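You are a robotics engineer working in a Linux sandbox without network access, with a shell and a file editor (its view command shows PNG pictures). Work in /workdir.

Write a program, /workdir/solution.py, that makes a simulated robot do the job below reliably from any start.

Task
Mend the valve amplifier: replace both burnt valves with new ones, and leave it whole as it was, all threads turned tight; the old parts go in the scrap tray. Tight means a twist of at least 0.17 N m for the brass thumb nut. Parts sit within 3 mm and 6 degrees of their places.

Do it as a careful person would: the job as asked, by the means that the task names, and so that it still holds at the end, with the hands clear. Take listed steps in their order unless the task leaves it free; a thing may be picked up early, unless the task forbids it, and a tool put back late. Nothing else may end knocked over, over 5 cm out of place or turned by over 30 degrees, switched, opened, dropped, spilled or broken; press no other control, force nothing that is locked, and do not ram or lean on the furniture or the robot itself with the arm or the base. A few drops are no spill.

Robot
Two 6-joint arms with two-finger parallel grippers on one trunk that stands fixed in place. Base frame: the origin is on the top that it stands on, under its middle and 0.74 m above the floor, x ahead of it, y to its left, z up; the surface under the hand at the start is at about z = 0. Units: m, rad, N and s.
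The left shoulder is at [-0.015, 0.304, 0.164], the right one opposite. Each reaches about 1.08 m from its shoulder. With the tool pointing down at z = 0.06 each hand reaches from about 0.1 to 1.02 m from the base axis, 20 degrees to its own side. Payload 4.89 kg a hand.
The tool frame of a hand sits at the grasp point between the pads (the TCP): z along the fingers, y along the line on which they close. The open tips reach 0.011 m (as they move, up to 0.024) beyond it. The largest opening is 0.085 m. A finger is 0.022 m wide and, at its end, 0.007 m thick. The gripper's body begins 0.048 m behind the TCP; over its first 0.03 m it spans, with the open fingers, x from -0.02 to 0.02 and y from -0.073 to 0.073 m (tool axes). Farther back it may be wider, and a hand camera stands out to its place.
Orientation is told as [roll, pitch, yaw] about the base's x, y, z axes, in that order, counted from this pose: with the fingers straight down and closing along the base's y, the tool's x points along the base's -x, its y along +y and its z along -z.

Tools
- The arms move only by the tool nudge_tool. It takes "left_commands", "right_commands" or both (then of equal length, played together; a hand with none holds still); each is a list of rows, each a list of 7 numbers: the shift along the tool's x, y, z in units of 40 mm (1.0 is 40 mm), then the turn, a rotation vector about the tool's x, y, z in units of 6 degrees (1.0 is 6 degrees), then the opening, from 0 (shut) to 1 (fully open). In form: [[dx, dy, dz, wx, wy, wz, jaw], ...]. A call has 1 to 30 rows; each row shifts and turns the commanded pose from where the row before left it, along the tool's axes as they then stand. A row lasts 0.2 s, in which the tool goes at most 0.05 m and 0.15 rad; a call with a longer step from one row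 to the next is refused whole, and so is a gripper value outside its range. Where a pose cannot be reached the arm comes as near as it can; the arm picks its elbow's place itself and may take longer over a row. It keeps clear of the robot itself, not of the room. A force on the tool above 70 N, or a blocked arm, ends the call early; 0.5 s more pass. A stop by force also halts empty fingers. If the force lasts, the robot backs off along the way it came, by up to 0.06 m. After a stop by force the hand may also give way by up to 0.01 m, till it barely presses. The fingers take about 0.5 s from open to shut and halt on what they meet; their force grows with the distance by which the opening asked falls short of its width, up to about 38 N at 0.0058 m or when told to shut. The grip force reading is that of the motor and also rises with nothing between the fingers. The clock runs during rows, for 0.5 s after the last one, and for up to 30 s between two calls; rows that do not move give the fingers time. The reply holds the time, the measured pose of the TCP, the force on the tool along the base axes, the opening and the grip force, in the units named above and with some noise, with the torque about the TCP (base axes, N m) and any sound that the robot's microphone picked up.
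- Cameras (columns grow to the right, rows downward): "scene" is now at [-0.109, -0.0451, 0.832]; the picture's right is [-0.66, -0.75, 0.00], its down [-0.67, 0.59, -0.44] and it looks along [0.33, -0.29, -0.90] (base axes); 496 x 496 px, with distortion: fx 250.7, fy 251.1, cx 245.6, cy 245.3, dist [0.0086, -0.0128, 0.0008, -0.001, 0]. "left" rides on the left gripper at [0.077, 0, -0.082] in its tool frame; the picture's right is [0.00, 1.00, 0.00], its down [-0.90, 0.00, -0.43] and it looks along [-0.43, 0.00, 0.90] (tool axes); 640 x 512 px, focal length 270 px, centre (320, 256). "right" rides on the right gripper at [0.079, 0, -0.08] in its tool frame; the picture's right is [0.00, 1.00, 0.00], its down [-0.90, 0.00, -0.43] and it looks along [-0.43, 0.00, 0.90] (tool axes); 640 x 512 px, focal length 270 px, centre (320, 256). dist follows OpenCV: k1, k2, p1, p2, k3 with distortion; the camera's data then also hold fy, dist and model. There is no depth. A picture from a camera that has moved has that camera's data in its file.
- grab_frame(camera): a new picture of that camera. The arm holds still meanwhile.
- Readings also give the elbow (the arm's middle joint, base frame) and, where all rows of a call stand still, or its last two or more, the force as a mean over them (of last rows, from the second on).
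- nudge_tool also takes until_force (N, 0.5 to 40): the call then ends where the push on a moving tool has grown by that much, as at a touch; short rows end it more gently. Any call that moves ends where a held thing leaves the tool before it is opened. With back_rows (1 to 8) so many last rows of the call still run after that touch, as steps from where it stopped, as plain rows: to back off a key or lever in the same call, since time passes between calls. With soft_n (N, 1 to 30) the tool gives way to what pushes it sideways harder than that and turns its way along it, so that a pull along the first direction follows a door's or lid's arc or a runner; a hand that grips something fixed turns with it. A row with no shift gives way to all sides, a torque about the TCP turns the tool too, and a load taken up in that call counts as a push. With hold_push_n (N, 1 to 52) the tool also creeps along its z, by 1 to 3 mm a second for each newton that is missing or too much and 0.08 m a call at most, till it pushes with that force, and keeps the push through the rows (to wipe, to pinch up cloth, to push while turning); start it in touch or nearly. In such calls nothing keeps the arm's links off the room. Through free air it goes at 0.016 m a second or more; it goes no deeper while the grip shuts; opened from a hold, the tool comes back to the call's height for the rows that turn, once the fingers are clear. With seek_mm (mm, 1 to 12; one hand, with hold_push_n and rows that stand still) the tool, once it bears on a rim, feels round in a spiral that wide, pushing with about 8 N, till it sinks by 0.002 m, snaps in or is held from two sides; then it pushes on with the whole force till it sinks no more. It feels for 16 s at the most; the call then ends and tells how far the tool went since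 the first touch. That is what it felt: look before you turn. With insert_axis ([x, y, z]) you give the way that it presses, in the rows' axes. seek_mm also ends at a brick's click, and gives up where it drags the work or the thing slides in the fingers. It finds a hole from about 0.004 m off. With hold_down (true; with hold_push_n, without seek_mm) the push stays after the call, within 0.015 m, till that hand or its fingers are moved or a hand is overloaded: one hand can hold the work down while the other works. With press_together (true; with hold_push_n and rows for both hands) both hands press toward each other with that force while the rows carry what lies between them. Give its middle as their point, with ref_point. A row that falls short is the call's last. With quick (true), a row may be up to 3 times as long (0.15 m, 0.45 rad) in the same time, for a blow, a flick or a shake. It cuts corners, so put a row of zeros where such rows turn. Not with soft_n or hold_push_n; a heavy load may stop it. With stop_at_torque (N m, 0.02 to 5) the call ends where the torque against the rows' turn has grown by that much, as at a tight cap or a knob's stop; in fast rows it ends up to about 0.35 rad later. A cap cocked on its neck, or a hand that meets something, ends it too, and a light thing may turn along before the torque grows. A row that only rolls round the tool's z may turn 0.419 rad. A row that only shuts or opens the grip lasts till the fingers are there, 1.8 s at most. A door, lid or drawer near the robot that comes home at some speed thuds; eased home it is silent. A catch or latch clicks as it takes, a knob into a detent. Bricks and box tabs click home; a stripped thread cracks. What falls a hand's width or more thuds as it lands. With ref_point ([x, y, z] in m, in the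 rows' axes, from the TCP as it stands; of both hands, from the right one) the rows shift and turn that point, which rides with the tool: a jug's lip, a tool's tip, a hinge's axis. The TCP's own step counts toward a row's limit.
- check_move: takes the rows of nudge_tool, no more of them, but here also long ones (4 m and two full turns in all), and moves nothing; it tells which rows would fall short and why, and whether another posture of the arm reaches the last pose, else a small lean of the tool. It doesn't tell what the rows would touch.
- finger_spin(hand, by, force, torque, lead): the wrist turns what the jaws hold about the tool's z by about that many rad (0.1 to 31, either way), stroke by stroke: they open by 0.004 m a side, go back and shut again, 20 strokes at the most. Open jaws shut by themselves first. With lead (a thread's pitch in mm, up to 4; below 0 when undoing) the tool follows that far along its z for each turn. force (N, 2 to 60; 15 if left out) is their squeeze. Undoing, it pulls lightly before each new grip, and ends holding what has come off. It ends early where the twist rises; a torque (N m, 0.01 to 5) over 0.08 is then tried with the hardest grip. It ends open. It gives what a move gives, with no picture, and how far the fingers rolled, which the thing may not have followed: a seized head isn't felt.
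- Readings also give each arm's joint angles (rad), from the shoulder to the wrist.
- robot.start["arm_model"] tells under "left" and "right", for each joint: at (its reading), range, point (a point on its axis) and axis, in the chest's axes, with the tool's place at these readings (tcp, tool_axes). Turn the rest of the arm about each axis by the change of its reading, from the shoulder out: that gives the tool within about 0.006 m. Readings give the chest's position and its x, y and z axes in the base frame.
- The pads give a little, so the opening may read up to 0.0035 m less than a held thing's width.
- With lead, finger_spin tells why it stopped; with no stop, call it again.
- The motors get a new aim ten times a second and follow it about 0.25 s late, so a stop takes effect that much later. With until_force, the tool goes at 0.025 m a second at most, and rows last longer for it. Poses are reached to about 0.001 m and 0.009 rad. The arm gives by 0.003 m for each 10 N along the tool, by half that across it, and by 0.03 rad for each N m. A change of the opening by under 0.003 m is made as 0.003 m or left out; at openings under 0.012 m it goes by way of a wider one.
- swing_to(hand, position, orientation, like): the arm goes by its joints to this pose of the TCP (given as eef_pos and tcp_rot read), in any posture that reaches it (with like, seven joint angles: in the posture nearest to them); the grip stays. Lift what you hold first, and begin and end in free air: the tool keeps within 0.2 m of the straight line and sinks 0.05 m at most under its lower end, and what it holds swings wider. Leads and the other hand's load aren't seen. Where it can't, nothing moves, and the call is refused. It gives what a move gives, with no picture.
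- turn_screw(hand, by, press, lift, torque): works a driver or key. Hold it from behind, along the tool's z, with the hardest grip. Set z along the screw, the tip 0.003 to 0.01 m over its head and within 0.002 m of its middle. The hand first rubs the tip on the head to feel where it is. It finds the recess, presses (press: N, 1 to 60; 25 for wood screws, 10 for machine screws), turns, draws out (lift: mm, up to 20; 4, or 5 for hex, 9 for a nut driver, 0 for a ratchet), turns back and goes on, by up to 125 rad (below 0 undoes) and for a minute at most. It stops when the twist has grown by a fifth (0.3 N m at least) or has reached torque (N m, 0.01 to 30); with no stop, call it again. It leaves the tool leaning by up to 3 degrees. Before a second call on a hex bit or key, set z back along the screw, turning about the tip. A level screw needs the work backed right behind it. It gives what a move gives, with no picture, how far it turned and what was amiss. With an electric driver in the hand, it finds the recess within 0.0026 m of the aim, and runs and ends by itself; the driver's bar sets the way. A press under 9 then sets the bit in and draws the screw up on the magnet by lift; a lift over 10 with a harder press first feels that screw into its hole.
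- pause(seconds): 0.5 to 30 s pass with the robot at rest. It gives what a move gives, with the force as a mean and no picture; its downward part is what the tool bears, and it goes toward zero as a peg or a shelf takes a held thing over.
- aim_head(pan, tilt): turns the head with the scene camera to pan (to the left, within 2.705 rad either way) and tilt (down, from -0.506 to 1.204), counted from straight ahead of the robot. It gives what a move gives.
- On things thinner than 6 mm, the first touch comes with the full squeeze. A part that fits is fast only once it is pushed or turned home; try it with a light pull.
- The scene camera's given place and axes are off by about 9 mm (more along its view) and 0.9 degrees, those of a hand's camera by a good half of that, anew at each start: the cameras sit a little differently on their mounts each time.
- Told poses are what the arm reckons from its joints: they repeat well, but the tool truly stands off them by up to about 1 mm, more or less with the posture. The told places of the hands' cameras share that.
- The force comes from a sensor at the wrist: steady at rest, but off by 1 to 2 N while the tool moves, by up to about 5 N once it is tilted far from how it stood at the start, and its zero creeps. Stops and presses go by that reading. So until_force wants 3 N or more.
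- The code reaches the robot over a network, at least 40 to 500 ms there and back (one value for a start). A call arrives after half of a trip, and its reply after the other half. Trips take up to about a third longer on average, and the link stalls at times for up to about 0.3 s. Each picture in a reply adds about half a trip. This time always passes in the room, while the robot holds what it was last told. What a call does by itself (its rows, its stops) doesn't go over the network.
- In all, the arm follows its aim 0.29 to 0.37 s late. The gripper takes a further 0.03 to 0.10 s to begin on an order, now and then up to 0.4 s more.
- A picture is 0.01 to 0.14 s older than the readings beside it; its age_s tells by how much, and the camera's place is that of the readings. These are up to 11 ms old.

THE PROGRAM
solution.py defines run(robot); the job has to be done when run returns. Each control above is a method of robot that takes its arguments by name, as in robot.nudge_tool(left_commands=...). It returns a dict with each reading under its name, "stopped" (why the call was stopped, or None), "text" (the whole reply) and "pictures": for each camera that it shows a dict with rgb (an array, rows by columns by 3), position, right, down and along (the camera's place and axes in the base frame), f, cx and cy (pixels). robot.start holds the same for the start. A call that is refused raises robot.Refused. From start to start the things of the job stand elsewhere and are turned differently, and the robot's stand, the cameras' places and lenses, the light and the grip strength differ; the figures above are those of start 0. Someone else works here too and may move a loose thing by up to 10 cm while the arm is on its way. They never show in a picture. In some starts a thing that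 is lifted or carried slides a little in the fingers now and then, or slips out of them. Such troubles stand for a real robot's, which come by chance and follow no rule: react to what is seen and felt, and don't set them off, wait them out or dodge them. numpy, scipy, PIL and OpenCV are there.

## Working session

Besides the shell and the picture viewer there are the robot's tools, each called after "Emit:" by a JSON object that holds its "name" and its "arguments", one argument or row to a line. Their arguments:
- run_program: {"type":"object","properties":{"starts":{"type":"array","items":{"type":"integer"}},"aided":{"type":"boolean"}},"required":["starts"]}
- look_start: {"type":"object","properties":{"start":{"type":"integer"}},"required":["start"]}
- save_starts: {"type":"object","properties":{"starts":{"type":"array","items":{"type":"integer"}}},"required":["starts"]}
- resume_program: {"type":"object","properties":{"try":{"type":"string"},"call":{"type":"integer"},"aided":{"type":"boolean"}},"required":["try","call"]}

Start 0 reads:
clock: 0.0
left_eef_pos: [0.5579, -0.0598, 0.3583]
left_tcp_rot: [0.0, 0.0, 0.0]
left_contact_force: [0.0, 0.0, 0.0]
left_ft_torque: [0.0, 0.0, 0.0]
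left_finger_gap: 0.0852
left_grip_force: 0.0
left_joint angles: [0.572, 0.464, 0.0, 0.962, 1.426, 1.571, 0.572]
left_elbow: [0.2159, 0.3107, 0.544]
right_eef_pos: [0.2521, -0.2949, 0.4206]
right_tcp_rot: [0.0, -0.007, 0.0]
right_contact_force: [0.0, 0.0, 0.0]
right_ft_torque: [0.0, 0.0, 0.0]
right_finger_gap: 0.0852
right_grip_force: 0.0
right_joint angles: [-0.047, -0.688, 0.0, 1.812, 1.133, 1.571, -0.045]
right_elbow: [-0.2091, -0.3998, 0.4929]
chest position: [-0.0, -0.0001, 0.164]
chest axes: [[1.0, 0.0, 0.0], [0.0, 1.0, 0.0], [0.0, 0.0, 1.0]]
head pan, tilt: [-0.724, 1.11]
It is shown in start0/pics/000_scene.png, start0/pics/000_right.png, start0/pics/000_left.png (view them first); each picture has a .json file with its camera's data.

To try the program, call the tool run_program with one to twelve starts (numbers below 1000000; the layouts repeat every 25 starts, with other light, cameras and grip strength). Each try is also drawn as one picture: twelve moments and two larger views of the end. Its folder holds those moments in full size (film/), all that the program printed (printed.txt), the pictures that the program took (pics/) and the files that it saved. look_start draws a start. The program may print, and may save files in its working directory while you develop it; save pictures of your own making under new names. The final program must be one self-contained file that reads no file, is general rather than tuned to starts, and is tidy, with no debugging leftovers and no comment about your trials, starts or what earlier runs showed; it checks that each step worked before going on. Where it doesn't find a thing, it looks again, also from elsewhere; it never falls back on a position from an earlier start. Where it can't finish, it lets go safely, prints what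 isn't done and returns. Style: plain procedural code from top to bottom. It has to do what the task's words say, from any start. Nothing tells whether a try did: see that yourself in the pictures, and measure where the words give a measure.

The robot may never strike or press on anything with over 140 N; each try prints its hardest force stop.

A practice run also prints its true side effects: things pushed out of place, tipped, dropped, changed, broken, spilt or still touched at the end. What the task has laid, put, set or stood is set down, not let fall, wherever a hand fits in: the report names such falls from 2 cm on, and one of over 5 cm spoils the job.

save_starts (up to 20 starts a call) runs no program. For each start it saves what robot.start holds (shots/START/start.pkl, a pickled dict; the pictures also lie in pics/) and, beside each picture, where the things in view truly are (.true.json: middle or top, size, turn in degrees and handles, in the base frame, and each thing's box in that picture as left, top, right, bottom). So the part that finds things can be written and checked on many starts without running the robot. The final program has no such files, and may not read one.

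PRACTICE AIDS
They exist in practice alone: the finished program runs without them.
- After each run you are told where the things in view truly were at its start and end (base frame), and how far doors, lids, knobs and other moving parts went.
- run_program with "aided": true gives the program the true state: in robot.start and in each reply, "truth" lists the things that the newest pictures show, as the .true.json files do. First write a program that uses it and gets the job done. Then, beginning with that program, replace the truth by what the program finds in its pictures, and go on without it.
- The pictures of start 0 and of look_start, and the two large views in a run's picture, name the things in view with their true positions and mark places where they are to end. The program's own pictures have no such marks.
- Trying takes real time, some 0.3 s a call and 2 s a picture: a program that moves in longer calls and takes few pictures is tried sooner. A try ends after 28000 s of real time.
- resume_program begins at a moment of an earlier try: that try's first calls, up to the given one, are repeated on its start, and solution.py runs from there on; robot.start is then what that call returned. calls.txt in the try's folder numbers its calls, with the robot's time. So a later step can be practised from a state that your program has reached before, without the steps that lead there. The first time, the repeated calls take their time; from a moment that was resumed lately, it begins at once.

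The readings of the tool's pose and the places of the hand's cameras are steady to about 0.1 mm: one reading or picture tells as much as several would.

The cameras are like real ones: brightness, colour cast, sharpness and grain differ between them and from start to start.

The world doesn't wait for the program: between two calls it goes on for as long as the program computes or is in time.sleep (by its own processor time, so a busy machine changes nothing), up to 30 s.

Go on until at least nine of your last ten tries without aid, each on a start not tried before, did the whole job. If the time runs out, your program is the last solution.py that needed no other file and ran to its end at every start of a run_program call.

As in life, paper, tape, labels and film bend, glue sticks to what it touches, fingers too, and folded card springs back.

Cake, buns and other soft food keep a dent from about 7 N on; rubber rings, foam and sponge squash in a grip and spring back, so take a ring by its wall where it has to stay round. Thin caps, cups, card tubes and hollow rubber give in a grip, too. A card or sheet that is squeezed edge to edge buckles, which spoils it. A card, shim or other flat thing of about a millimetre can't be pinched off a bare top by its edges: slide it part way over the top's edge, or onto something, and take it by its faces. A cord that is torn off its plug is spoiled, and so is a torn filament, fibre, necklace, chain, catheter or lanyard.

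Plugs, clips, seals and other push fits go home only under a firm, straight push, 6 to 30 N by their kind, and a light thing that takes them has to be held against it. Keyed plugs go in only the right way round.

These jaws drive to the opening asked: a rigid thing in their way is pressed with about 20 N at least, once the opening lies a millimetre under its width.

```bash
cd /workdir; ls -laR . | head -50; cat start0/pics/*.json; nproc; free -g; python3 -c "import cv2, numpy, scipy; print(cv2.__version__, numpy.__version__, scipy.__version__)"
```

```text
.:
total 16
drwxr-xr-x  4 agent agent 4096 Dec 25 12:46 .
drwxr-xr-x 22 root  root  4096 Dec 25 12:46 ..
drwxr-xr-x  2 agent agent 4096 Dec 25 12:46 pics
drwxr-xr-x  3 agent agent 4096 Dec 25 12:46 start0

./pics:
total 8
drwxr-xr-x 2 agent agent 4096 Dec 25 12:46 .
drwxr-xr-x 4 agent agent 4096 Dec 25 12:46 ..

./start0:
total 12
drwxr-xr-x 3 agent agent 4096 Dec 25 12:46 .
drwxr-xr-x 4 agent agent 4096 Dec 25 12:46 ..
drwxr-xr-x 2 agent agent 4096 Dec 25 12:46 pics

./start0/pics:
total 1380
drwxr-xr-x 2 agent agent   4096 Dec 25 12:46 .
drwxr-xr-x 3 agent agent   4096 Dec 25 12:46 ..
-rw-r--r-- 1 agent agent    198 Jan  1  1970 000_left.json
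-rw-r--r-- 1 agent agent 496387 Jan  1  1970 000_left.png
-rw-r--r-- 1 agent agent    197 Jan  1  1970 000_right.json
-rw-r--r-- 1 agent agent 479420 Jan  1  1970 000_right.png
-rw-r--r-- 1 agent agent    277 Jan  1  1970 000_scene.json
-rw-r--r-- 1 agent agent 406435 Jan  1  1970 000_scene.png
{"position": [0.4811, -0.0601, 0.4396], "right": [0.0017, 1.0, -0.0001], "down": [0.9025, -0.0015, 0.4305], "along": [0.4305, -0.0008, -0.9025], "f": 270.4, "cx": 320.0, "cy": 256.0, "age_s": 0.045}{"position": [0.1724, -0.2947, 0.5003], "right": [0.0023, 1.0, -0.0002], "down": [0.8993, -0.002, 0.4373], "along": [0.4373, -0.0012, -0.8993], "f": 270.4, "cx": 320.0, "cy": 256.0, "age_s": 0.051}{"position": [-0.109, -0.0451, 0.832], "right": [-0.6627, -0.7489, 0.0], "down": [-0.6711, 0.5938, -0.4439], "along": [0.3325, -0.2942, -0.8961], "f": 250.7, "cx": 245.6, "cy": 245.3, "fy": 251.1, "dist": [0.0086, -0.0128, 0.0008, -0.001, 0], "model": "radial", "age_s": 0.042}2
               total        used        free      shared  buff/cache   available
Mem:               3           0           3           0           0           3
Swap:              0           0           0
4.12.0 2.3.5 1.16.1
```

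View /workdir/start0/pics/000_scene.png

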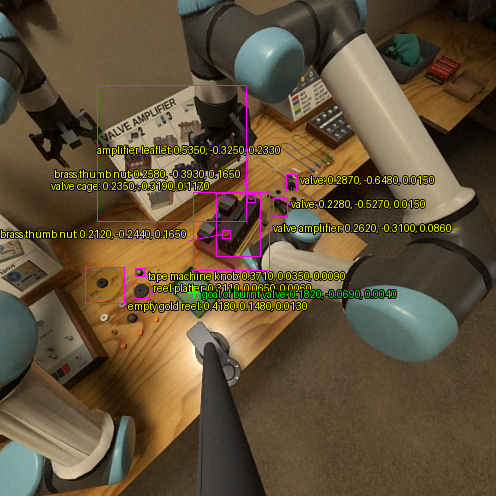

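View /workdir/start0/pics/000_right.png

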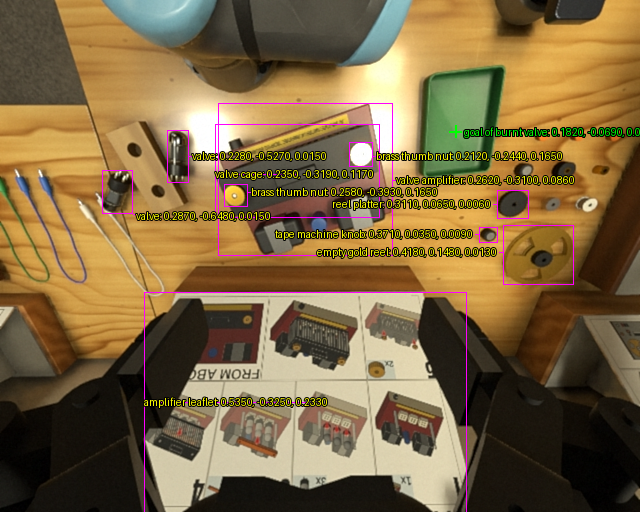

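View /workdir/start0/pics/000_left.png

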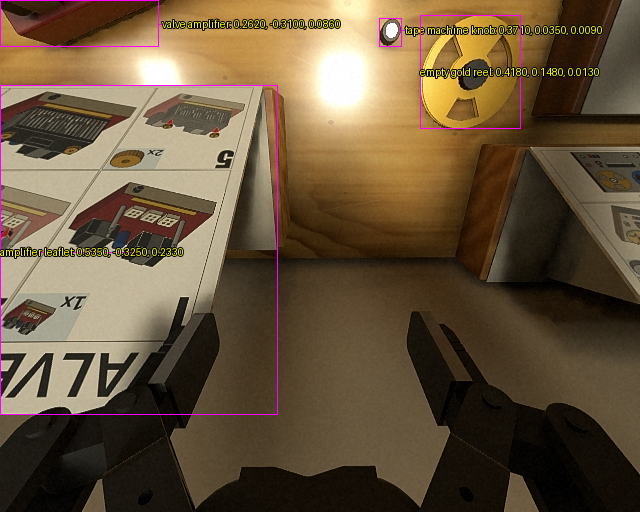

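Emit:
{"name": "save_starts", "arguments": {
  "starts": [0,1,2,3,4,5,6,7,8,9,10,11,12,13,14,15,16,17,18,19]
}}

```text
shots/0: start.pkl, pics/000_scene.true.json, pics/000_right.true.json, pics/000_left.true.json
shots/1: start.pkl, pics/000_scene.true.json, pics/000_right.true.json, pics/000_left.true.json
shots/2: start.pkl, pics/000_scene.true.json, pics/000_right.true.json, pics/000_left.true.json
shots/3: start.pkl, pics/000_scene.true.json, pics/000_right.true.json, pics/000_left.true.json
shots/4: start.pkl, pics/000_scene.true.json, pics/000_right.true.json, pics/000_left.true.json
shots/5: start.pkl, pics/000_scene.true.json, pics/000_right.true.json, pics/000_left.true.json
shots/6: start.pkl, pics/000_scene.true.json, pics/000_right.true.json, pics/000_left.true.json
shots/7: start.pkl, pics/000_scene.true.json, pics/000_right.true.json, pics/000_left.true.json
shots/8: start.pkl, pics/000_scene.true.json, pics/000_right.true.json, pics/000_left.true.json
shots/9: start.pkl, pics/000_scene.true.json, pics/000_right.true.json, pics/000_left.true.json
shots/10: start.pkl, pics/000_scene.true.json, pics/000_right.true.json, pics/000_left.true.json
shots/11: start.pkl, pics/000_scene.true.json, pics/000_right.true.json, pics/000_left.true.json
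shots/12: start.pkl, pics/000_scene.true.json, pics/000_right.true.json, pics/000_left.true.json
shots/13: start.pkl, pics/000_scene.true.json, pics/000_right.true.json, pics/000_left.true.json
shots/14: start.pkl, pics/000_scene.true.json, pics/000_right.true.json, pics/000_left.true.json
shots/15: start.pkl, pics/000_scene.true.json, pics/000_right.true.json, pics/000_left.true.json
shots/16: start.pkl, pics/000_scene.true.json, pics/000_right.true.json, pics/000_left.true.json
shots/17: start.pkl, pics/000_scene.true.json, pics/000_right.true.json, pics/000_left.true.json
shots/18: start.pkl, pics/000_scene.true.json, pics/000_right.true.json, pics/000_left.true.json
shots/19: start.pkl, pics/000_scene.true.json, pics/000_right.true.json, pics/000_left.true.json
```

```bash
cd /workdir; ls -R shots/0; cat shots/0/pics/000_right.true.json; echo; python3 -c "
import pickle
d=pickle.load(open('shots/0/start.pkl','rb'))
for k,v in d.items():
    if k=='pictures':
        for c,p in v.items(): print(c,{a:(b if a!='rgb' else b.shape) for a,b in p.items()})
    else: print(k,':',v)
"
```

```text
shots/0:
pics
start.pkl

shots/0/pics:
000_left.json
000_left.png
000_left.true.json
000_right.json
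000_right.png
000_right.true.json
000_scene.json
000_scene.png
000_scene.true.json
{"time_s": 0.0, "things": [{"name": "valve amplifier", "centre": [0.262, -0.31, 0.086], "size": [0.24, 0.184, 0.171], "yaw": -73.0, "tilt": 0, "foot_top_z": [0.0, 0.171], "box": [218, 103, 392, 255]}, {"name": "valve cage", "centre": [0.235, -0.319, 0.117], "size": [0.19, 0.054, 0.124], "yaw": -73.0, "tilt": 0, "foot_top_z": [0.055, 0.179], "box": [215, 124, 379, 217]}, {"name": "valve", "centre": [0.228, -0.527, 0.015], "size": [0.032, 0.032, 0.082], "yaw": -108.0, "tilt": 93, "foot_top_z": [-0.009, 0.039], "box": [167, 130, 188, 182]}, {"name": "valve", "centre": [0.287, -0.648, 0.015], "size": [0.032, 0.032, 0.082], "yaw": 41.0, "tilt": 92, "foot_top_z": [-0.005, 0.035], "box": [102, 170, 132, 213]}, {"name": "brass thumb nut", "centre": [0.212, -0.244, 0.165], "size": [0.025, 0.025, 0.013], "yaw": -73.0, "tilt": 0, "foot_top_z": [0.159, 0.172], "box": [349, 142, 372, 166]}, {"name": "brass thumb nut", "centre": [0.258, -0.393, 0.165], "size": [0.025, 0.025, 0.013], "yaw": -73.0, "tilt": 0, "foot_top_z": [0.159, 0.172], "box": [224, 184, 247, 206]}, {"name": "scrap tray", "top": [0.182, -0.069, 0.004], "size": [0.104, 0.144], "yaw": -84.0}, {"name": "amplifier leaflet", "centre": [0.535, -0.325, 0.233], "size": [0.42, 0.193, 0.265], "yaw": -90.0, "tilt": 0, "foot_top_z": [0.1, 0.365], "box": [144, 292, 466, 512]}, {"name": "tape machine knob", "centre": [0.371, 0.035, 0.009], "size": [0.024, 0.024, 0.017], "yaw": -90.0, "tilt": 0, "foot_top_z": [0.0, 0.017], "box": [479, 227, 497, 242]}, {"name": "empty gold reel", "centre": [0.418, 0.148, 0.013], "size": [0.127, 0.127, 0.025], "yaw": -90.0, "tilt": 0, "foot_top_z": [0.0, 0.025], "box": [503, 225, 573, 284]}, {"name": "reel platter", "centre":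 [0.311, 0.065, 0.006], "size": [0.05, 0.05, 0.012], "yaw": -90.0, "tilt": 0, "foot_top_z": [0.0, 0.012], "box": [497, 190, 528, 218]}]}
stopped : None
text : clock: 0.0
left_eef_pos: [0.5579, -0.0598, 0.3583]
left_tcp_rot: [0.0, 0.0, 0.0]
left_contact_force: [0.0, 0.0, 0.0]
left_ft_torque: [0.0, 0.0, 0.0]
left_finger_gap: 0.0852
left_grip_force: 0.0
left_joint angles: [0.572, 0.464, 0.0, 0.962, 1.426, 1.571, 0.572]
left_elbow: [0.2159, 0.3107, 0.544]
right_eef_pos: [0.2521, -0.2949, 0.4206]
right_tcp_rot: [0.0, -0.007, 0.0]
right_contact_force: [0.0, 0.0, 0.0]
right_ft_torque: [0.0, 0.0, 0.0]
right_finger_gap: 0.0852
right_grip_force: 0.0
right_joint angles: [-0.047, -0.688, 0.0, 1.812, 1.133, 1.571, -0.045]
right_elbow: [-0.2091, -0.3998, 0.4929]
chest position: [-0.0, -0.0001, 0.164]
chest axes: [[1.0, 0.0, 0.0], [0.0, 1.0, 0.0], [0.0, 0.0, 1.0]]
head pan, tilt: [-0.724, 1.11]
clock : 0.0
left_eef_pos : [0.5579, -0.0598, 0.3583]
left_tcp_rot : [0.0, 0.0, 0.0]
left_contact_force : [0.0, 0.0, 0.0]
left_ft_torque : [0.0, 0.0, 0.0]
left_finger_gap : 0.0852
left_grip_force : 0.0
left_joint angles : [0.572, 0.464, 0.0, 0.962, 1.426, 1.571, 0.572]
left_elbow : [0.2159, 0.3107, 0.544]
right_eef_pos : [0.2521, -0.2949, 0.4206]
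right_tcp_rot : [0.0, -0.007, 0.0]
right_contact_force : [0.0, 0.0, 0.0]
right_ft_torque : [0.0, 0.0, 0.0]
right_finger_gap : 0.0852
right_grip_force : 0.0
right_joint angles : [-0.047, -0.688, 0.0, 1.812, 1.133, 1.571, -0.045]
right_elbow : [-0.2091, -0.3998, 0.4929]
chest position : [-0.0, -0.0001, 0.164]
chest axes : [[1.0, 0.0, 0.0], [0.0, 1.0, 0.0], [0.0, 0.0, 1.0]]
head pan, tilt : [-0.724, 1.11]
scene {'position': array([-0.109 , -0.0451,  0.832 ]), 'right': array([-0.6627, -0.7489,  0.    ]), 'down': array([-0.6711,  0.5938, -0.4439]), 'along': array([ 0.3325, -0.2942, -0.8961]), 'f': 250.7, 'cx': 245.6, 'cy': 245.3, 'fy': 251.1, 'dist': array([ 0.0086, -0.0128,  0.0008, -0.001 ,  0.    ]), 'model': 'radial', 'age_s': 0.042, 'rgb': (496, 496, 3)}
right {'position': array([ 0.1724, -0.2947,  0.5003]), 'right': array([ 2.3e-03,  1.0e+00, -2.0e-04]), 'down': array([ 0.8993, -0.002 ,  0.4373]), 'along': array([ 0.4373, -0.0012, -0.8993]), 'f': 270.4, 'cx': 320.0, 'cy': 256.0, 'age_s': 0.051, 'rgb': (512, 640, 3)}
left {'position': array([ 0.4811, -0.0601,  0.4396]), 'right': array([ 1.7e-03,  1.0e+00, -1.0e-04]), 'down': array([ 0.9025, -0.0015,  0.4305]), 'along': array([ 4.305e-01, -8.000e-04, -9.025e-01]), 'f': 270.4, 'cx': 320.0, 'cy': 256.0, 'age_s': 0.045, 'rgb': (512, 640, 3)}
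arm_model : {'left': {'at': [0.57229, 0.46478, 0.0, 0.96133, 1.42628, 1.5708, 0.57212], 'range': [[-2.96706, 2.96706], [-1.65806, 1.95477], [0.0, 0.0], [0.03491, 2.86234], [-1.15192, 4.76475], [-2.96706, 2.96706], [-3.05433, 3.05433]], 'point': [[0.06, 0.42, 0.0], [-0.0147, 0.304, 0.0], [-0.0147, 0.304, 0.0], [0.2163, 0.311, 0.38], [0.5424, 0.1009, 0.4365], [0.4737, -0.0058, 0.4365], [0.5578, -0.06, 0.3365]], 'axis': [[0.0, 0.0, -1.0], [0.5415, 0.8407, 0.0], [0.0, 0.0, 0.0], [0.5415, 0.8407, 0.0], [-0.5415, -0.8407, 0.0], [0.8407, -0.5415, 0.0002], [-0.0002, 0.0002, 1.0]], 'slides': [False, False, False, False, False, False, False], 'tcp': [0.5578, -0.06, 0.1945], 'tool_axes': [[-1.0, 0.0002, -0.0002], [0.0002, 1.0, -0.0002], [0.0002, -0.0002, -1.0]]}, 'right': {'at': [-0.04695, -0.68696, 0.0, 1.8113, 1.13202, 1.57097, -0.04625], 'range': [[-2.96706, 2.96706], [-1.65806, 1.95477], [0.0, 0.0], [0.03491, 2.86234], [-1.15192, 4.76475], [-2.96706, 2.96706], [-3.05433, 3.05433]], 'point': [[0.06, -0.42, 0.0], [0.0665, -0.2822, 0.0], [0.0665, -0.2822, 0.0], [-0.2089, -0.4004, 0.3286], [0.1443, -0.417, 0.4979], [0.1502, -0.2901, 0.4979], [0.2509, -0.2948, 0.3987]], 'axis': [[0.0, 0.0, 1.0], [0.0469, 0.9989, 0.0], [0.0, 0.0, 0.0], [0.0469, 0.9989, 0.0], [-0.0469, -0.9989, 0.0], [-0.9989, 0.0469, -0.0077], [0.0077, -0.0005, -1.0]], 'slides': [False, False, False, False, False, False, False], 'tcp': [0.252, -0.2949, 0.2566], 'tool_axes': [[-1.0, 0.0008, -0.0077], [0.0008, 1.0, -0.0005], [0.0077, -0.0005, -1.0]]}}
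```

Emit:
{"name": "save_starts", "arguments": {
  "starts": [20,21,22,23,24]
}}

```text
shots/20: start.pkl, pics/000_scene.true.json, pics/000_right.true.json, pics/000_left.true.json
shots/21: start.pkl, pics/000_scene.true.json, pics/000_right.true.json, pics/000_left.true.json
shots/22: start.pkl, pics/000_scene.true.json, pics/000_right.true.json, pics/000_left.true.json
shots/23: start.pkl, pics/000_scene.true.json, pics/000_right.true.json, pics/000_left.true.json
shots/24: start.pkl, pics/000_scene.true.json, pics/000_right.true.json, pics/000_left.true.json
```

```bash
cd /workdir; mkdir -p tmp; cat > tmp/mont.py <<'E'
import pickle, numpy as np, cv2, json, sys
from PIL import Image
for cam in ['scene','right','left']:
  for part,rng in enumerate([range(0,9),range(9,18),range(18,25)]):
    ims=[]
    for s in rng:
        d=pickle.load(open(f'shots/{s}/start.pkl','rb'))
        im=d['pictures'][cam]['rgb'].copy()
        cv2.putText(im,str(s),(5,25),0,0.9,(255,255,0),2)
        ims.append(im)
    while len(ims)<9: ims.append(ims[0]*0)
    Image.fromarray(np.vstack([np.hstack(ims[i*3:i*3+3]) for i in range(3)])).save(f'tmp/m_{cam}{part}.png')
for s in range(25):
    d=pickle.load(open(f'shots/{s}/start.pkl','rb'))
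    T={}
    for cam in ['scene','right','left']:
        for t in json.load(open(f'shots/{s}/pics/000_{cam}.true.json'))['things']:
            T[(t['name'],tuple(t.get('centre',t.get('top'))))]=t
    print('==',s,d['left_eef_pos'],d['left_tcp_rot'],d['right_eef_pos'],d['right_tcp_rot'],d['head pan, tilt'],d['chest position'])
    for k,t in sorted(T.items()):
        if any(w in k[0] for w in ['valve','scrap','amplif']):
            print('   ',k[0],k[1],t['size'],t['yaw'],t.get('tilt'))
    print('    others:',sorted(set(k[0] for k in T if not any(w in k[0] for w in ['valve','scrap','amplif']))))
E
python3 tmp/mont.py
```

```text
== 0 [0.5579, -0.0598, 0.3583] [0.0, 0.0, 0.0] [0.2521, -0.2949, 0.4206] [0.0, -0.007, 0.0] [-0.724, 1.11] [-0.0, -0.0001, 0.164]
    amplifier leaflet (0.535, -0.325, 0.233) [0.42, 0.193, 0.265] -90.0 0
    scrap tray (0.182, -0.069, 0.004) [0.104, 0.144] -84.0 None
    valve (0.228, -0.527, 0.015) [0.032, 0.032, 0.082] -108.0 93
    valve (0.287, -0.648, 0.015) [0.032, 0.032, 0.082] 41.0 92
    valve amplifier (0.262, -0.31, 0.086) [0.24, 0.184, 0.171] -73.0 0
    valve cage (0.235, -0.319, 0.117) [0.19, 0.054, 0.124] -73.0 0
    others: ['brass thumb nut', 'empty gold reel', 'reel platter', 'tape machine knob']
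== 1 [0.4747, -0.0091, 0.4136] [0.0, 0.0, 0.0] [0.2075, -0.9222, 0.3866] [0.0, 0.0, 0.0] [-0.805, 0.859] [0.0, -0.0001, 0.164]
    scrap tray (0.225, -0.337, 0.004) [0.104, 0.144] -58.0 None
    valve (0.303, -0.885, 0.015) [0.032, 0.032, 0.082] 90.0 93
    valve (0.406, -0.836, 0.015) [0.032, 0.032, 0.082] -50.0 93
    valve amplifier (0.223, -0.65, 0.086) [0.24, 0.184, 0.171] -85.0 0
    valve cage (0.195, -0.652, 0.117) [0.19, 0.054, 0.124] -85.0 0
    valve holder (0.296, -0.83, 0.011) [0.06, 0.14, 0.022] -90.0 0
    others: ['blue mini plug', 'brass thumb nut', 'empty gold reel', 'guide roller', 'tape machine', 'tape machine leaflet', 'white mini plug']
== 2 [0.4704, -0.0626, 0.431] [0.0, 0.002, 0.0] [0.2042, -0.7975, 0.4433] [-0.002, 0.0, 0.0] [-0.897, 0.759] [-0.0, -0.0, 0.1641]
    amplifier leaflet (0.535, -0.625, 0.233) [0.42, 0.193, 0.265] -90.0 0
    burnt valve (0.179, -0.639, 0.099) [0.032, 0.032, 0.082] -52.0 0
    burnt valve (0.234, -0.708, 0.099) [0.032, 0.032, 0.082] -52.0 0
    scrap tray (0.308, -0.366, 0.004) [0.104, 0.144] -97.0 None
    valve (0.185, -0.892, 0.015) [0.032, 0.032, 0.082] 159.0 93
    valve (0.206, -0.673, 0.099) [0.032, 0.032, 0.082] -52.0 0
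    valve (0.396, -0.874, 0.015) [0.032, 0.032, 0.082] 90.0 93
    valve amplifier (0.228, -0.656, 0.086) [0.24, 0.184, 0.171] -52.0 0
    valve cage (0.206, -0.673, 0.117) [0.19, 0.054, 0.124] -52.0 0
    others: ['brass thumb nut', 'empty gold reel', 'tape machine', 'tape machine leaflet']
== 3 [0.4713, -0.0564, 0.4157] [0.0, 0.0, 0.0] [0.2408, -0.306, 0.3938] [-0.004, 0.0, 0.0] [-0.284, 1.133] [-0.0002, 0.0001, 0.164]
    amplifier leaflet (0.585, -0.175, 0.233) [0.42, 0.193, 0.265] -90.0 0
    scrap tray (0.292, 0.073, 0.004) [0.104, 0.144] -79.0 None
    valve (0.168, -0.304, 0.015) [0.032, 0.032, 0.082] -143.0 93
    valve (0.347, -0.324, 0.015) [0.032, 0.032, 0.082] 63.0 93
    valve amplifier (0.218, -0.141, 0.086) [0.24, 0.184, 0.171] -86.0 0
    valve cage (0.19, -0.142, 0.117) [0.19, 0.054, 0.124] -86.0 0
    valve holder (0.296, -0.43, 0.011) [0.06, 0.14, 0.022] -90.0 0
    others: ['brass thumb nut']
== 4 [0.4717, -0.0538, 0.4188] [0.0, 0.0, 0.002] [0.3313, -0.3407, 0.4353] [0.0, -0.002, -0.002] [-0.202, 1.133] [0.0002, 0.0001, 0.1639]
    amplifier leaflet (0.585, -0.175, 0.233) [0.42, 0.193, 0.265] -90.0 0
    scrap tray (0.176, 0.046, 0.004) [0.104, 0.144] -95.0 None
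    valve (0.418, -0.276, 0.015) [0.032, 0.032, 0.082] -127.0 93
    valve (0.42, -0.339, 0.015) [0.032, 0.032, 0.082] -109.0 93
    valve amplifier (0.236, -0.183, 0.086) [0.24, 0.184, 0.171] -87.0 0
    valve cage (0.208, -0.184, 0.117) [0.19, 0.054, 0.124] -87.0 0
    valve holder (0.296, -0.43, 0.011) [0.06, 0.14, 0.022] -90.0 0
    others: ['brass thumb nut']
== 5 [0.3835, -0.0635, 0.462] [0.0, -0.002, 0.0] [0.3516, -0.89, 0.3741] [0.002, -0.002, 0.002] [-0.777, 1.033] [0.0001, -0.0, 0.1641]
    burnt valve (0.265, -0.664, 0.099) [0.032, 0.032, 0.082] -48.0 0
    scrap tray (0.281, -0.325, 0.004) [0.104, 0.144] -83.0 None
    valve (0.278, -0.916, 0.015) [0.032, 0.032, 0.082] -116.0 93
    valve (0.405, -0.847, 0.015) [0.032, 0.032, 0.082] 169.0 93
    valve amplifier (0.256, -0.613, 0.086) [0.24, 0.184, 0.171] -48.0 0
    valve cage (0.236, -0.631, 0.117) [0.19, 0.054, 0.124] -48.0 0
    valve holder (0.296, -0.83, 0.011) [0.06, 0.14, 0.022] -90.0 0
    others: ['blue mini plug', 'blue synth lead', 'brass thumb nut', 'green mini plug', 'white mini plug', 'white synth lead']
== 6 [0.4741, -0.0334, 0.4271] [-0.002, -0.004, -0.001] [0.5132, -0.282, 0.4333] [0.0, 0.0, 0.0] [-0.459, 1.201] [-0.0001, 0.0003, 0.1642]
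    amplifier leaflet (0.585, -0.225, 0.233) [0.42, 0.193, 0.265] -90.0 0
    burnt valve (0.194, -0.146, 0.099) [0.032, 0.032, 0.082] -97.0 0
    scrap tray (0.275, 0.039, 0.004) [0.104, 0.144] -76.0 None
    valve (0.28, -0.393, 0.015) [0.032, 0.032, 0.082] 59.0 93
    valve (0.402, -0.283, 0.015) [0.032, 0.032, 0.082] -178.0 93
    valve amplifier (0.216, -0.193, 0.086) [0.24, 0.184, 0.171] -97.0 0
    valve cage (0.189, -0.19, 0.117) [0.19, 0.054, 0.124] -97.0 0
    others: ['brass thumb nut']
== 7 [0.3818, -0.0712, 0.4103] [0.0, 0.0, 0.0] [0.2428, -0.3033, 0.4302] [0.002, 0.0, -0.002] [-0.333, 1.127] [-0.0001, 0.0, 0.1639]
    amplifier leaflet (0.585, -0.175, 0.233) [0.42, 0.193, 0.265] -90.0 0
    burnt valve (0.196, -0.14, 0.099) [0.032, 0.032, 0.082] -78.0 0
    scrap tray (0.238, 0.095, 0.004) [0.104, 0.144] -85.0 None
    valve (0.188, -0.408, 0.015) [0.032, 0.032, 0.082] 1.0 93
    valve (0.205, -0.183, 0.099) [0.032, 0.032, 0.082] -78.0 0
    valve (0.362, -0.352, 0.015) [0.032, 0.032, 0.082] 81.0 93
    valve amplifier (0.232, -0.177, 0.086) [0.24, 0.184, 0.171] -78.0 0
    valve cage (0.205, -0.183, 0.117) [0.19, 0.054, 0.124] -78.0 0
    valve holder (0.276, -0.446, 0.011) [0.06, 0.14, 0.022] -85.0 0
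    others: ['brass thumb nut']
== 8 [0.471, -0.0547, 0.4131] [0.002, 0.002, 0.0] [0.5134, -0.2819, 0.4337] [0.0, 0.0, 0.002] [-0.461, 1.121] [0.0002, -0.0, 0.164]
    amplifier leaflet (0.585, -0.175, 0.233) [0.42, 0.193, 0.265] -90.0 0
    scrap tray (0.369, 0.06, 0.004) [0.104, 0.144] -77.0 None
    scrap tray (0.369, 0.06, 0.016) [0.11, 0.15, 0.032] -77.0 0
    valve (0.249, -0.484, 0.015) [0.032, 0.032, 0.082] 83.0 93
    valve (0.422, -0.176, 0.015) [0.032, 0.032, 0.082] 83.0 93
    valve amplifier (0.213, -0.218, 0.086) [0.24, 0.184, 0.171] -65.0 0
    valve cage (0.188, -0.229, 0.117) [0.19, 0.054, 0.124] -65.0 0
    others: ['brass thumb nut']
== 9 [0.3825, -0.0676, 0.4257] [0.0, 0.0, 0.0] [0.3736, -0.2017, 0.2717] [0.0, 0.0, 0.0] [-0.3, 1.117] [-0.0001, -0.0001, 0.1641]
    amplifier leaflet (0.585, -0.175, 0.233) [0.42, 0.193, 0.265] -90.0 0
    burnt valve (0.207, -0.16, 0.099) [0.032, 0.032, 0.082] -105.0 0
    scrap tray (0.393, 0.058, 0.004) [0.104, 0.144] -115.0 None
    scrap tray (0.393, 0.058, 0.016) [0.11, 0.15, 0.032] -115.0 0
    valve (0.42, -0.343, 0.015) [0.032, 0.032, 0.082] 77.0 93
    valve (0.423, -0.285, 0.015) [0.032, 0.032, 0.082] 58.0 93
    valve amplifier (0.222, -0.21, 0.086) [0.24, 0.184, 0.171] -105.0 0
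    valve cage (0.195, -0.203, 0.117) [0.19, 0.054, 0.124] -105.0 0
    valve holder (0.296, -0.43, 0.011) [0.06, 0.14, 0.022] -90.0 0
    others: ['brass thumb nut', 'white mini plug']
== 10 [0.4739, -0.0251, 0.4157] [0.0, 0.0, 0.0] [0.5131, -0.2821, 0.4342] [0.0, -0.002, 0.0] [-0.347, 1.096] [0.0001, 0.0001, 0.164]
    amplifier leaflet (0.585, -0.175, 0.233) [0.42, 0.193, 0.265] -90.0 0
    scrap tray (0.388, 0.057, 0.004) [0.104, 0.144] -54.0 None
    scrap tray (0.388, 0.057, 0.016) [0.11, 0.15, 0.032] -54.0 0
    valve (0.342, -0.397, 0.015) [0.032, 0.032, 0.082] 168.0 92
    valve (0.426, -0.303, 0.015) [0.032, 0.032, 0.082] 30.0 93
    valve amplifier (0.235, -0.207, 0.086) [0.24, 0.184, 0.171] -97.0 0
    valve cage (0.208, -0.204, 0.117) [0.19, 0.054, 0.124] -97.0 0
    others: ['brass thumb nut']
== 11 [0.4698, -0.0697, 0.4128] [0.0, 0.0, 0.0] [0.2315, -0.3116, 0.3805] [0.0, -0.002, 0.0] [-0.799, 1.035] [-0.0001, 0.0001, 0.164]
    amplifier leaflet (0.585, -0.375, 0.233) [0.42, 0.193, 0.265] -90.0 0
    burnt valve (0.253, -0.346, 0.099) [0.032, 0.032, 0.082] -42.0 0
    burnt valve (0.319, -0.405, 0.099) [0.032, 0.032, 0.082] -42.0 0
    scrap tray (0.28, -0.117, 0.004) [0.104, 0.144] -103.0 None
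    scrap tray (0.28, -0.117, 0.016) [0.11, 0.15, 0.032] -103.0 0
    valve (0.178, -0.678, 0.015) [0.032, 0.032, 0.082] 155.0 93
    valve (0.27, -0.536, 0.015) [0.032, 0.032, 0.082] 92.0 93
    valve (0.286, -0.375, 0.099) [0.032, 0.032, 0.082] -42.0 0
    valve amplifier (0.304, -0.354, 0.086) [0.24, 0.184, 0.171] -42.0 0
    valve cage (0.286, -0.375, 0.117) [0.19, 0.054, 0.124] -42.0 0
    others: ['brass thumb nut', 'empty gold reel', 'reel platter', 'tape machine knob']
== 12 [0.4732, -0.0325, 0.4458] [-0.002, 0.002, 0.002] [0.4257, -0.5212, 0.4571] [-0.002, -0.004, 0.004] [-0.347, 1.115] [-0.0003, -0.0001, 0.1642]
    amplifier leaflet (0.585, -0.175, 0.233) [0.42, 0.193, 0.265] -90.0 0
    burnt valve (0.268, -0.208, 0.099) [0.032, 0.032, 0.082] -108.0 0
    scrap tray (0.181, 0.064, 0.004) [0.104, 0.144] -103.0 None
    valve (0.242, -0.353, 0.015) [0.032, 0.032, 0.082] -36.0 93
    valve (0.281, -0.166, 0.099) [0.032, 0.032, 0.082] -108.0 0
    valve (0.358, -0.48, 0.015) [0.032, 0.032, 0.082] 76.0 93
    valve amplifier (0.308, -0.175, 0.086) [0.24, 0.184, 0.171] -108.0 0
    valve cage (0.281, -0.166, 0.117) [0.19, 0.054, 0.124] -108.0 0
    others: ['brass thumb nut']
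== 13 [0.4734, -0.0381, 0.3866] [0.0, 0.0, 0.0] [0.2283, -0.3142, 0.4606] [0.0, -0.002, -0.002] [-0.815, 1.086] [-0.0001, -0.0003, 0.164]
    amplifier leaflet (0.535, -0.325, 0.233) [0.42, 0.193, 0.265] -90.0 0
    scrap tray (0.159, -0.083, 0.004) [0.104, 0.144] -82.0 None
    valve (0.116, -0.606, 0.015) [0.032, 0.032, 0.082] -147.0 93
    valve (0.369, -0.622, 0.015) [0.032, 0.032, 0.082] 113.0 93
    valve amplifier (0.274, -0.357, 0.086) [0.24, 0.184, 0.171] -68.0 0
    valve cage (0.248, -0.368, 0.117) [0.19, 0.054, 0.124] -68.0 0
    others: ['brass thumb nut', 'empty gold reel', 'reel nut', 'reel platter', 'tape machine knob']
== 14 [0.4727, -0.044, 0.4117] [0.0, 0.0, 0.002] [0.2078, -0.9176, 0.3593] [0.0, 0.0, 0.001] [-1.016, 0.887] [-0.0002, -0.0001, 0.164]
    burnt valve (0.325, -0.577, 0.099) [0.032, 0.032, 0.082] -92.0 0
    scrap tray (0.298, -0.283, 0.004) [0.104, 0.144] -90.0 None
    valve (0.151, -0.759, 0.015) [0.032, 0.032, 0.082] -75.0 93
    valve (0.328, -0.795, 0.015) [0.032, 0.032, 0.082] -66.0 93
    valve amplifier (0.354, -0.534, 0.086) [0.24, 0.184, 0.171] -92.0 0
    valve cage (0.326, -0.533, 0.117) [0.19, 0.054, 0.124] -92.0 0
    valve holder (0.267, -0.724, 0.011) [0.06, 0.14, 0.022] -92.0 0
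    others: ['blue mini plug', 'brass thumb nut', 'empty gold reel', 'green mini plug', 'white mini plug']
== 15 [0.4743, -0.0168, 0.4058] [0.0, 0.0, 0.0] [0.3899, -0.4034, 0.3952] [0.0, 0.002, 0.0] [-0.485, 1.068] [-0.0001, -0.0001, 0.1639]
    amplifier leaflet (0.535, -0.225, 0.233) [0.42, 0.193, 0.265] -90.0 0
    burnt valve (0.26, -0.308, 0.099) [0.032, 0.032, 0.082] -59.0 0
    scrap tray (0.345, 0.028, 0.004) [0.104, 0.144] -95.0 None
    scrap tray (0.345, 0.028, 0.016) [0.11, 0.15, 0.032] -95.0 0
    valve (0.23, -0.567, 0.015) [0.032, 0.032, 0.082] -116.0 93
    valve (0.339, -0.474, 0.015) [0.032, 0.032, 0.082] 161.0 93
    valve amplifier (0.262, -0.256, 0.086) [0.24, 0.184, 0.171] -59.0 0
    valve cage (0.238, -0.27, 0.117) [0.19, 0.054, 0.124] -59.0 0
    valve holder (0.246, -0.48, 0.011) [0.06, 0.14, 0.022] -90.0 0
    others: ['brass thumb nut', 'tape machine knob', 'white mini plug', 'white synth lead']
== 16 [0.4686, -0.0787, 0.3913] [-0.002, 0.0, 0.001] [0.3716, -0.4201, 0.4267] [0.0, 0.0, 0.002] [-1.028, 0.848] [0.0001, 0.0, 0.1639]
    amplifier leaflet (0.585, -0.575, 0.233) [0.42, 0.193, 0.265] -90.0 0
    scrap tray (0.307, -0.352, 0.004) [0.104, 0.144] -84.0 None
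    valve (0.256, -0.875, 0.015) [0.032, 0.032, 0.082] -116.0 93
    valve (0.422, -0.755, 0.015) [0.032, 0.032, 0.082] -91.0 93
    valve amplifier (0.253, -0.608, 0.086) [0.24, 0.184, 0.171] -79.0 0
    valve cage (0.225, -0.613, 0.117) [0.19, 0.054, 0.124] -79.0 0
    others: ['brass thumb nut', 'capstan sleeve', 'empty gold reel', 'guide roller', 'pinch roller', 'reel nut', 'reel platter', 'tape machine knob', 'tape machine leaflet']
== 17 [0.4738, 0.0283, 0.4461] [0.0, 0.0, 0.002] [0.5238, -0.4837, 0.4451] [0.002, 0.001, -0.002] [-0.232, 1.021] [0.0, -0.0, 0.164]
    amplifier leaflet (0.585, -0.175, 0.233) [0.42, 0.193, 0.265] -90.0 0
    burnt valve (0.263, -0.208, 0.099) [0.032, 0.032, 0.082] -105.0 0
    burnt valve (0.286, -0.123, 0.099) [0.032, 0.032, 0.082] -105.0 0
    scrap tray (0.309, 0.068, 0.004) [0.104, 0.144] -103.0 None
    valve (0.195, -0.384, 0.015) [0.032, 0.032, 0.082] -93.0 93
    valve (0.274, -0.165, 0.099) [0.032, 0.032, 0.082] -105.0 0
    valve (0.437, -0.38, 0.015) [0.032, 0.032, 0.082] 165.0 93
    valve amplifier (0.301, -0.172, 0.086) [0.24, 0.184, 0.171] -105.0 0
    valve cage (0.274, -0.165, 0.117) [0.19, 0.054, 0.124] -105.0 0
    others: ['brass thumb nut']
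== 18 [0.5542, -0.0865, 0.3692] [0.0, 0.0, 0.002] [0.3817, -0.411, 0.3613] [0.001, 0.002, 0.0] [-0.283, 1.107] [-0.0002, 0.0001, 0.1639]
    amplifier leaflet (0.535, -0.225, 0.233) [0.42, 0.193, 0.265] -90.0 0
    scrap tray (0.358, 0.027, 0.004) [0.104, 0.144] -91.0 None
    scrap tray (0.358, 0.027, 0.016) [0.11, 0.15, 0.032] -91.0 0
    valve (0.231, -0.356, 0.015) [0.032, 0.032, 0.082] 76.0 93
    valve (0.285, -0.385, 0.015) [0.032, 0.032, 0.082] 114.0 93
    valve amplifier (0.245, -0.195, 0.086) [0.24, 0.184, 0.171] -77.0 0
    valve cage (0.218, -0.201, 0.117) [0.19, 0.054, 0.124] -77.0 0
    valve holder (0.246, -0.48, 0.011) [0.06, 0.14, 0.022] -90.0 0
    others: ['brass thumb nut', 'white mini plug', 'white synth lead']
== 19 [0.5587, -0.0478, 0.365] [0.0, 0.0, 0.0] [0.3077, -0.3617, 0.3757] [0.0, 0.0, 0.002] [-0.621, 1.002] [-0.0001, 0.0001, 0.1643]
    amplifier leaflet (0.585, -0.275, 0.233) [0.42, 0.193, 0.265] -90.0 0
    scrap tray (0.395, -0.071, 0.004) [0.104, 0.144] -102.0 None
    scrap tray (0.395, -0.071, 0.016) [0.11, 0.15, 0.032] -102.0 0
    valve (0.169, -0.587, 0.015) [0.032, 0.032, 0.082] -81.0 93
    valve (0.259, -0.595, 0.015) [0.032, 0.032, 0.082] -132.0 93
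    valve amplifier (0.307, -0.334, 0.086) [0.24, 0.184, 0.171] -57.0 0
    valve cage (0.283, -0.349, 0.117) [0.19, 0.054, 0.124] -57.0 0
    valve holder (0.296, -0.53, 0.011) [0.06, 0.14, 0.022] -90.0 0
    others: ['brass thumb nut', 'empty gold reel', 'reel platter', 'tape machine knob']
== 20 [0.3824, -0.0674, 0.4208] [0.0, 0.0, 0.002] [0.2768, -0.3858, 0.453] [0.0, 0.0, 0.0] [-0.553, 1.044] [0.0002, -0.0, 0.164]
    amplifier leaflet (0.585, -0.275, 0.233) [0.42, 0.193, 0.265] -90.0 0
    scrap tray (0.328, -0.023, 0.004) [0.104, 0.144] -100.0 None
    scrap tray (0.328, -0.023, 0.016) [0.11, 0.15, 0.032] -100.0 0
    valve (0.17, -0.484, 0.015) [0.032, 0.032, 0.082] -109.0 93
    valve (0.309, -0.598, 0.015) [0.032, 0.032, 0.082] -113.0 93
    valve amplifier (0.285, -0.292, 0.086) [0.24, 0.184, 0.171] -69.0 0
    valve cage (0.258, -0.301, 0.117) [0.19, 0.054, 0.124] -69.0 0
    others: ['brass thumb nut', 'tape machine knob']
== 21 [0.4723, -0.0484, 0.3871] [0.0, 0.0, 0.0] [0.2432, -0.3022, 0.4099] [0.002, 0.004, -0.003] [-0.281, 1.068] [0.0001, -0.0001, 0.1641]
    amplifier leaflet (0.585, -0.175, 0.233) [0.42, 0.193, 0.265] -90.0 0
    scrap tray (0.256, 0.076, 0.004) [0.104, 0.144] -125.0 None
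    valve (0.415, -0.506, 0.015) [0.032, 0.032, 0.082] -72.0 93
    valve (0.415, -0.285, 0.015) [0.032, 0.032, 0.082] 147.0 93
    valve amplifier (0.22, -0.182, 0.086) [0.24, 0.184, 0.171] -84.0 0
    valve cage (0.192, -0.185, 0.117) [0.19, 0.054, 0.124] -84.0 0
    valve holder (0.337, -0.434, 0.011) [0.06, 0.14, 0.022] -114.0 0
    others: ['brass thumb nut', 'tape machine knob']
== 22 [0.4704, -0.0652, 0.4383] [0.0, 0.0, 0.0] [0.3893, -0.5423, 0.3611] [-0.002, -0.001, 0.002] [-0.312, 1.124] [-0.0001, -0.0, 0.1639]
    amplifier leaflet (0.585, -0.175, 0.233) [0.42, 0.193, 0.265] -90.0 0
    burnt valve (0.24, -0.216, 0.099) [0.032, 0.032, 0.082] -55.0 0
    scrap tray (0.29, 0.097, 0.004) [0.104, 0.144] -74.0 None
    valve (0.201, -0.372, 0.015) [0.032, 0.032, 0.082] 16.0 93
    valve (0.375, -0.487, 0.015) [0.032, 0.032, 0.082] -47.0 93
    valve amplifier (0.237, -0.164, 0.086) [0.24, 0.184, 0.171] -55.0 0
    valve cage (0.214, -0.18, 0.117) [0.19, 0.054, 0.124] -55.0 0
    valve holder (0.384, -0.41, 0.011) [0.06, 0.14, 0.022] -82.0 0
    others: ['blue mini plug', 'blue synth lead', 'brass thumb nut', 'white mini plug', 'white synth lead']
== 23 [0.4748, -0.0138, 0.3849] [0.0, 0.0, 0.002] [0.346, -0.8428, 0.3556] [0.0, 0.0, 0.0] [-0.843, 0.909] [0.0001, -0.0002, 0.164]
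    burnt valve (0.272, -0.526, 0.099) [0.032, 0.032, 0.082] -113.0 0
    scrap tray (0.399, -0.217, 0.004) [0.104, 0.144] -95.0 None
    valve (0.154, -0.658, 0.015) [0.032, 0.032, 0.082] 38.0 93
    valve (0.33, -0.78, 0.015) [0.032, 0.032, 0.082] 12.0 93
    valve amplifier (0.315, -0.496, 0.086) [0.24, 0.184, 0.171] -113.0 0
    valve cage (0.289, -0.485, 0.117) [0.19, 0.054, 0.124] -113.0 0
    valve holder (0.427, -0.727, 0.011) [0.06, 0.14, 0.022] -93.0 0
    others: ['blue mini plug', 'blue synth lead', 'brass thumb nut', 'empty gold reel', 'white mini plug', 'white synth lead']
== 24 [0.4733, -0.0279, 0.3931] [-0.002, 0.0, -0.002] [0.5135, -0.2823, 0.4339] [0.0, -0.001, 0.0] [-0.562, 1.075] [0.0, 0.0, 0.1641]
    amplifier leaflet (0.585, -0.275, 0.233) [0.42, 0.193, 0.265] -90.0 0
    scrap tray (0.253, -0.036, 0.004) [0.104, 0.144] -107.0 None
    scrap tray (0.253, -0.036, 0.016) [0.11, 0.15, 0.032] -107.0 0
    valve (0.423, -0.513, 0.015) [0.032, 0.032, 0.082] 66.0 93
    valve amplifier (0.246, -0.278, 0.086) [0.24, 0.184, 0.171] -70.0 0
    valve cage (0.22, -0.288, 0.117) [0.19, 0.054, 0.124] -70.0 0
    others: ['brass thumb nut', 'empty gold reel', 'reel platter', 'tape machine knob']
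```

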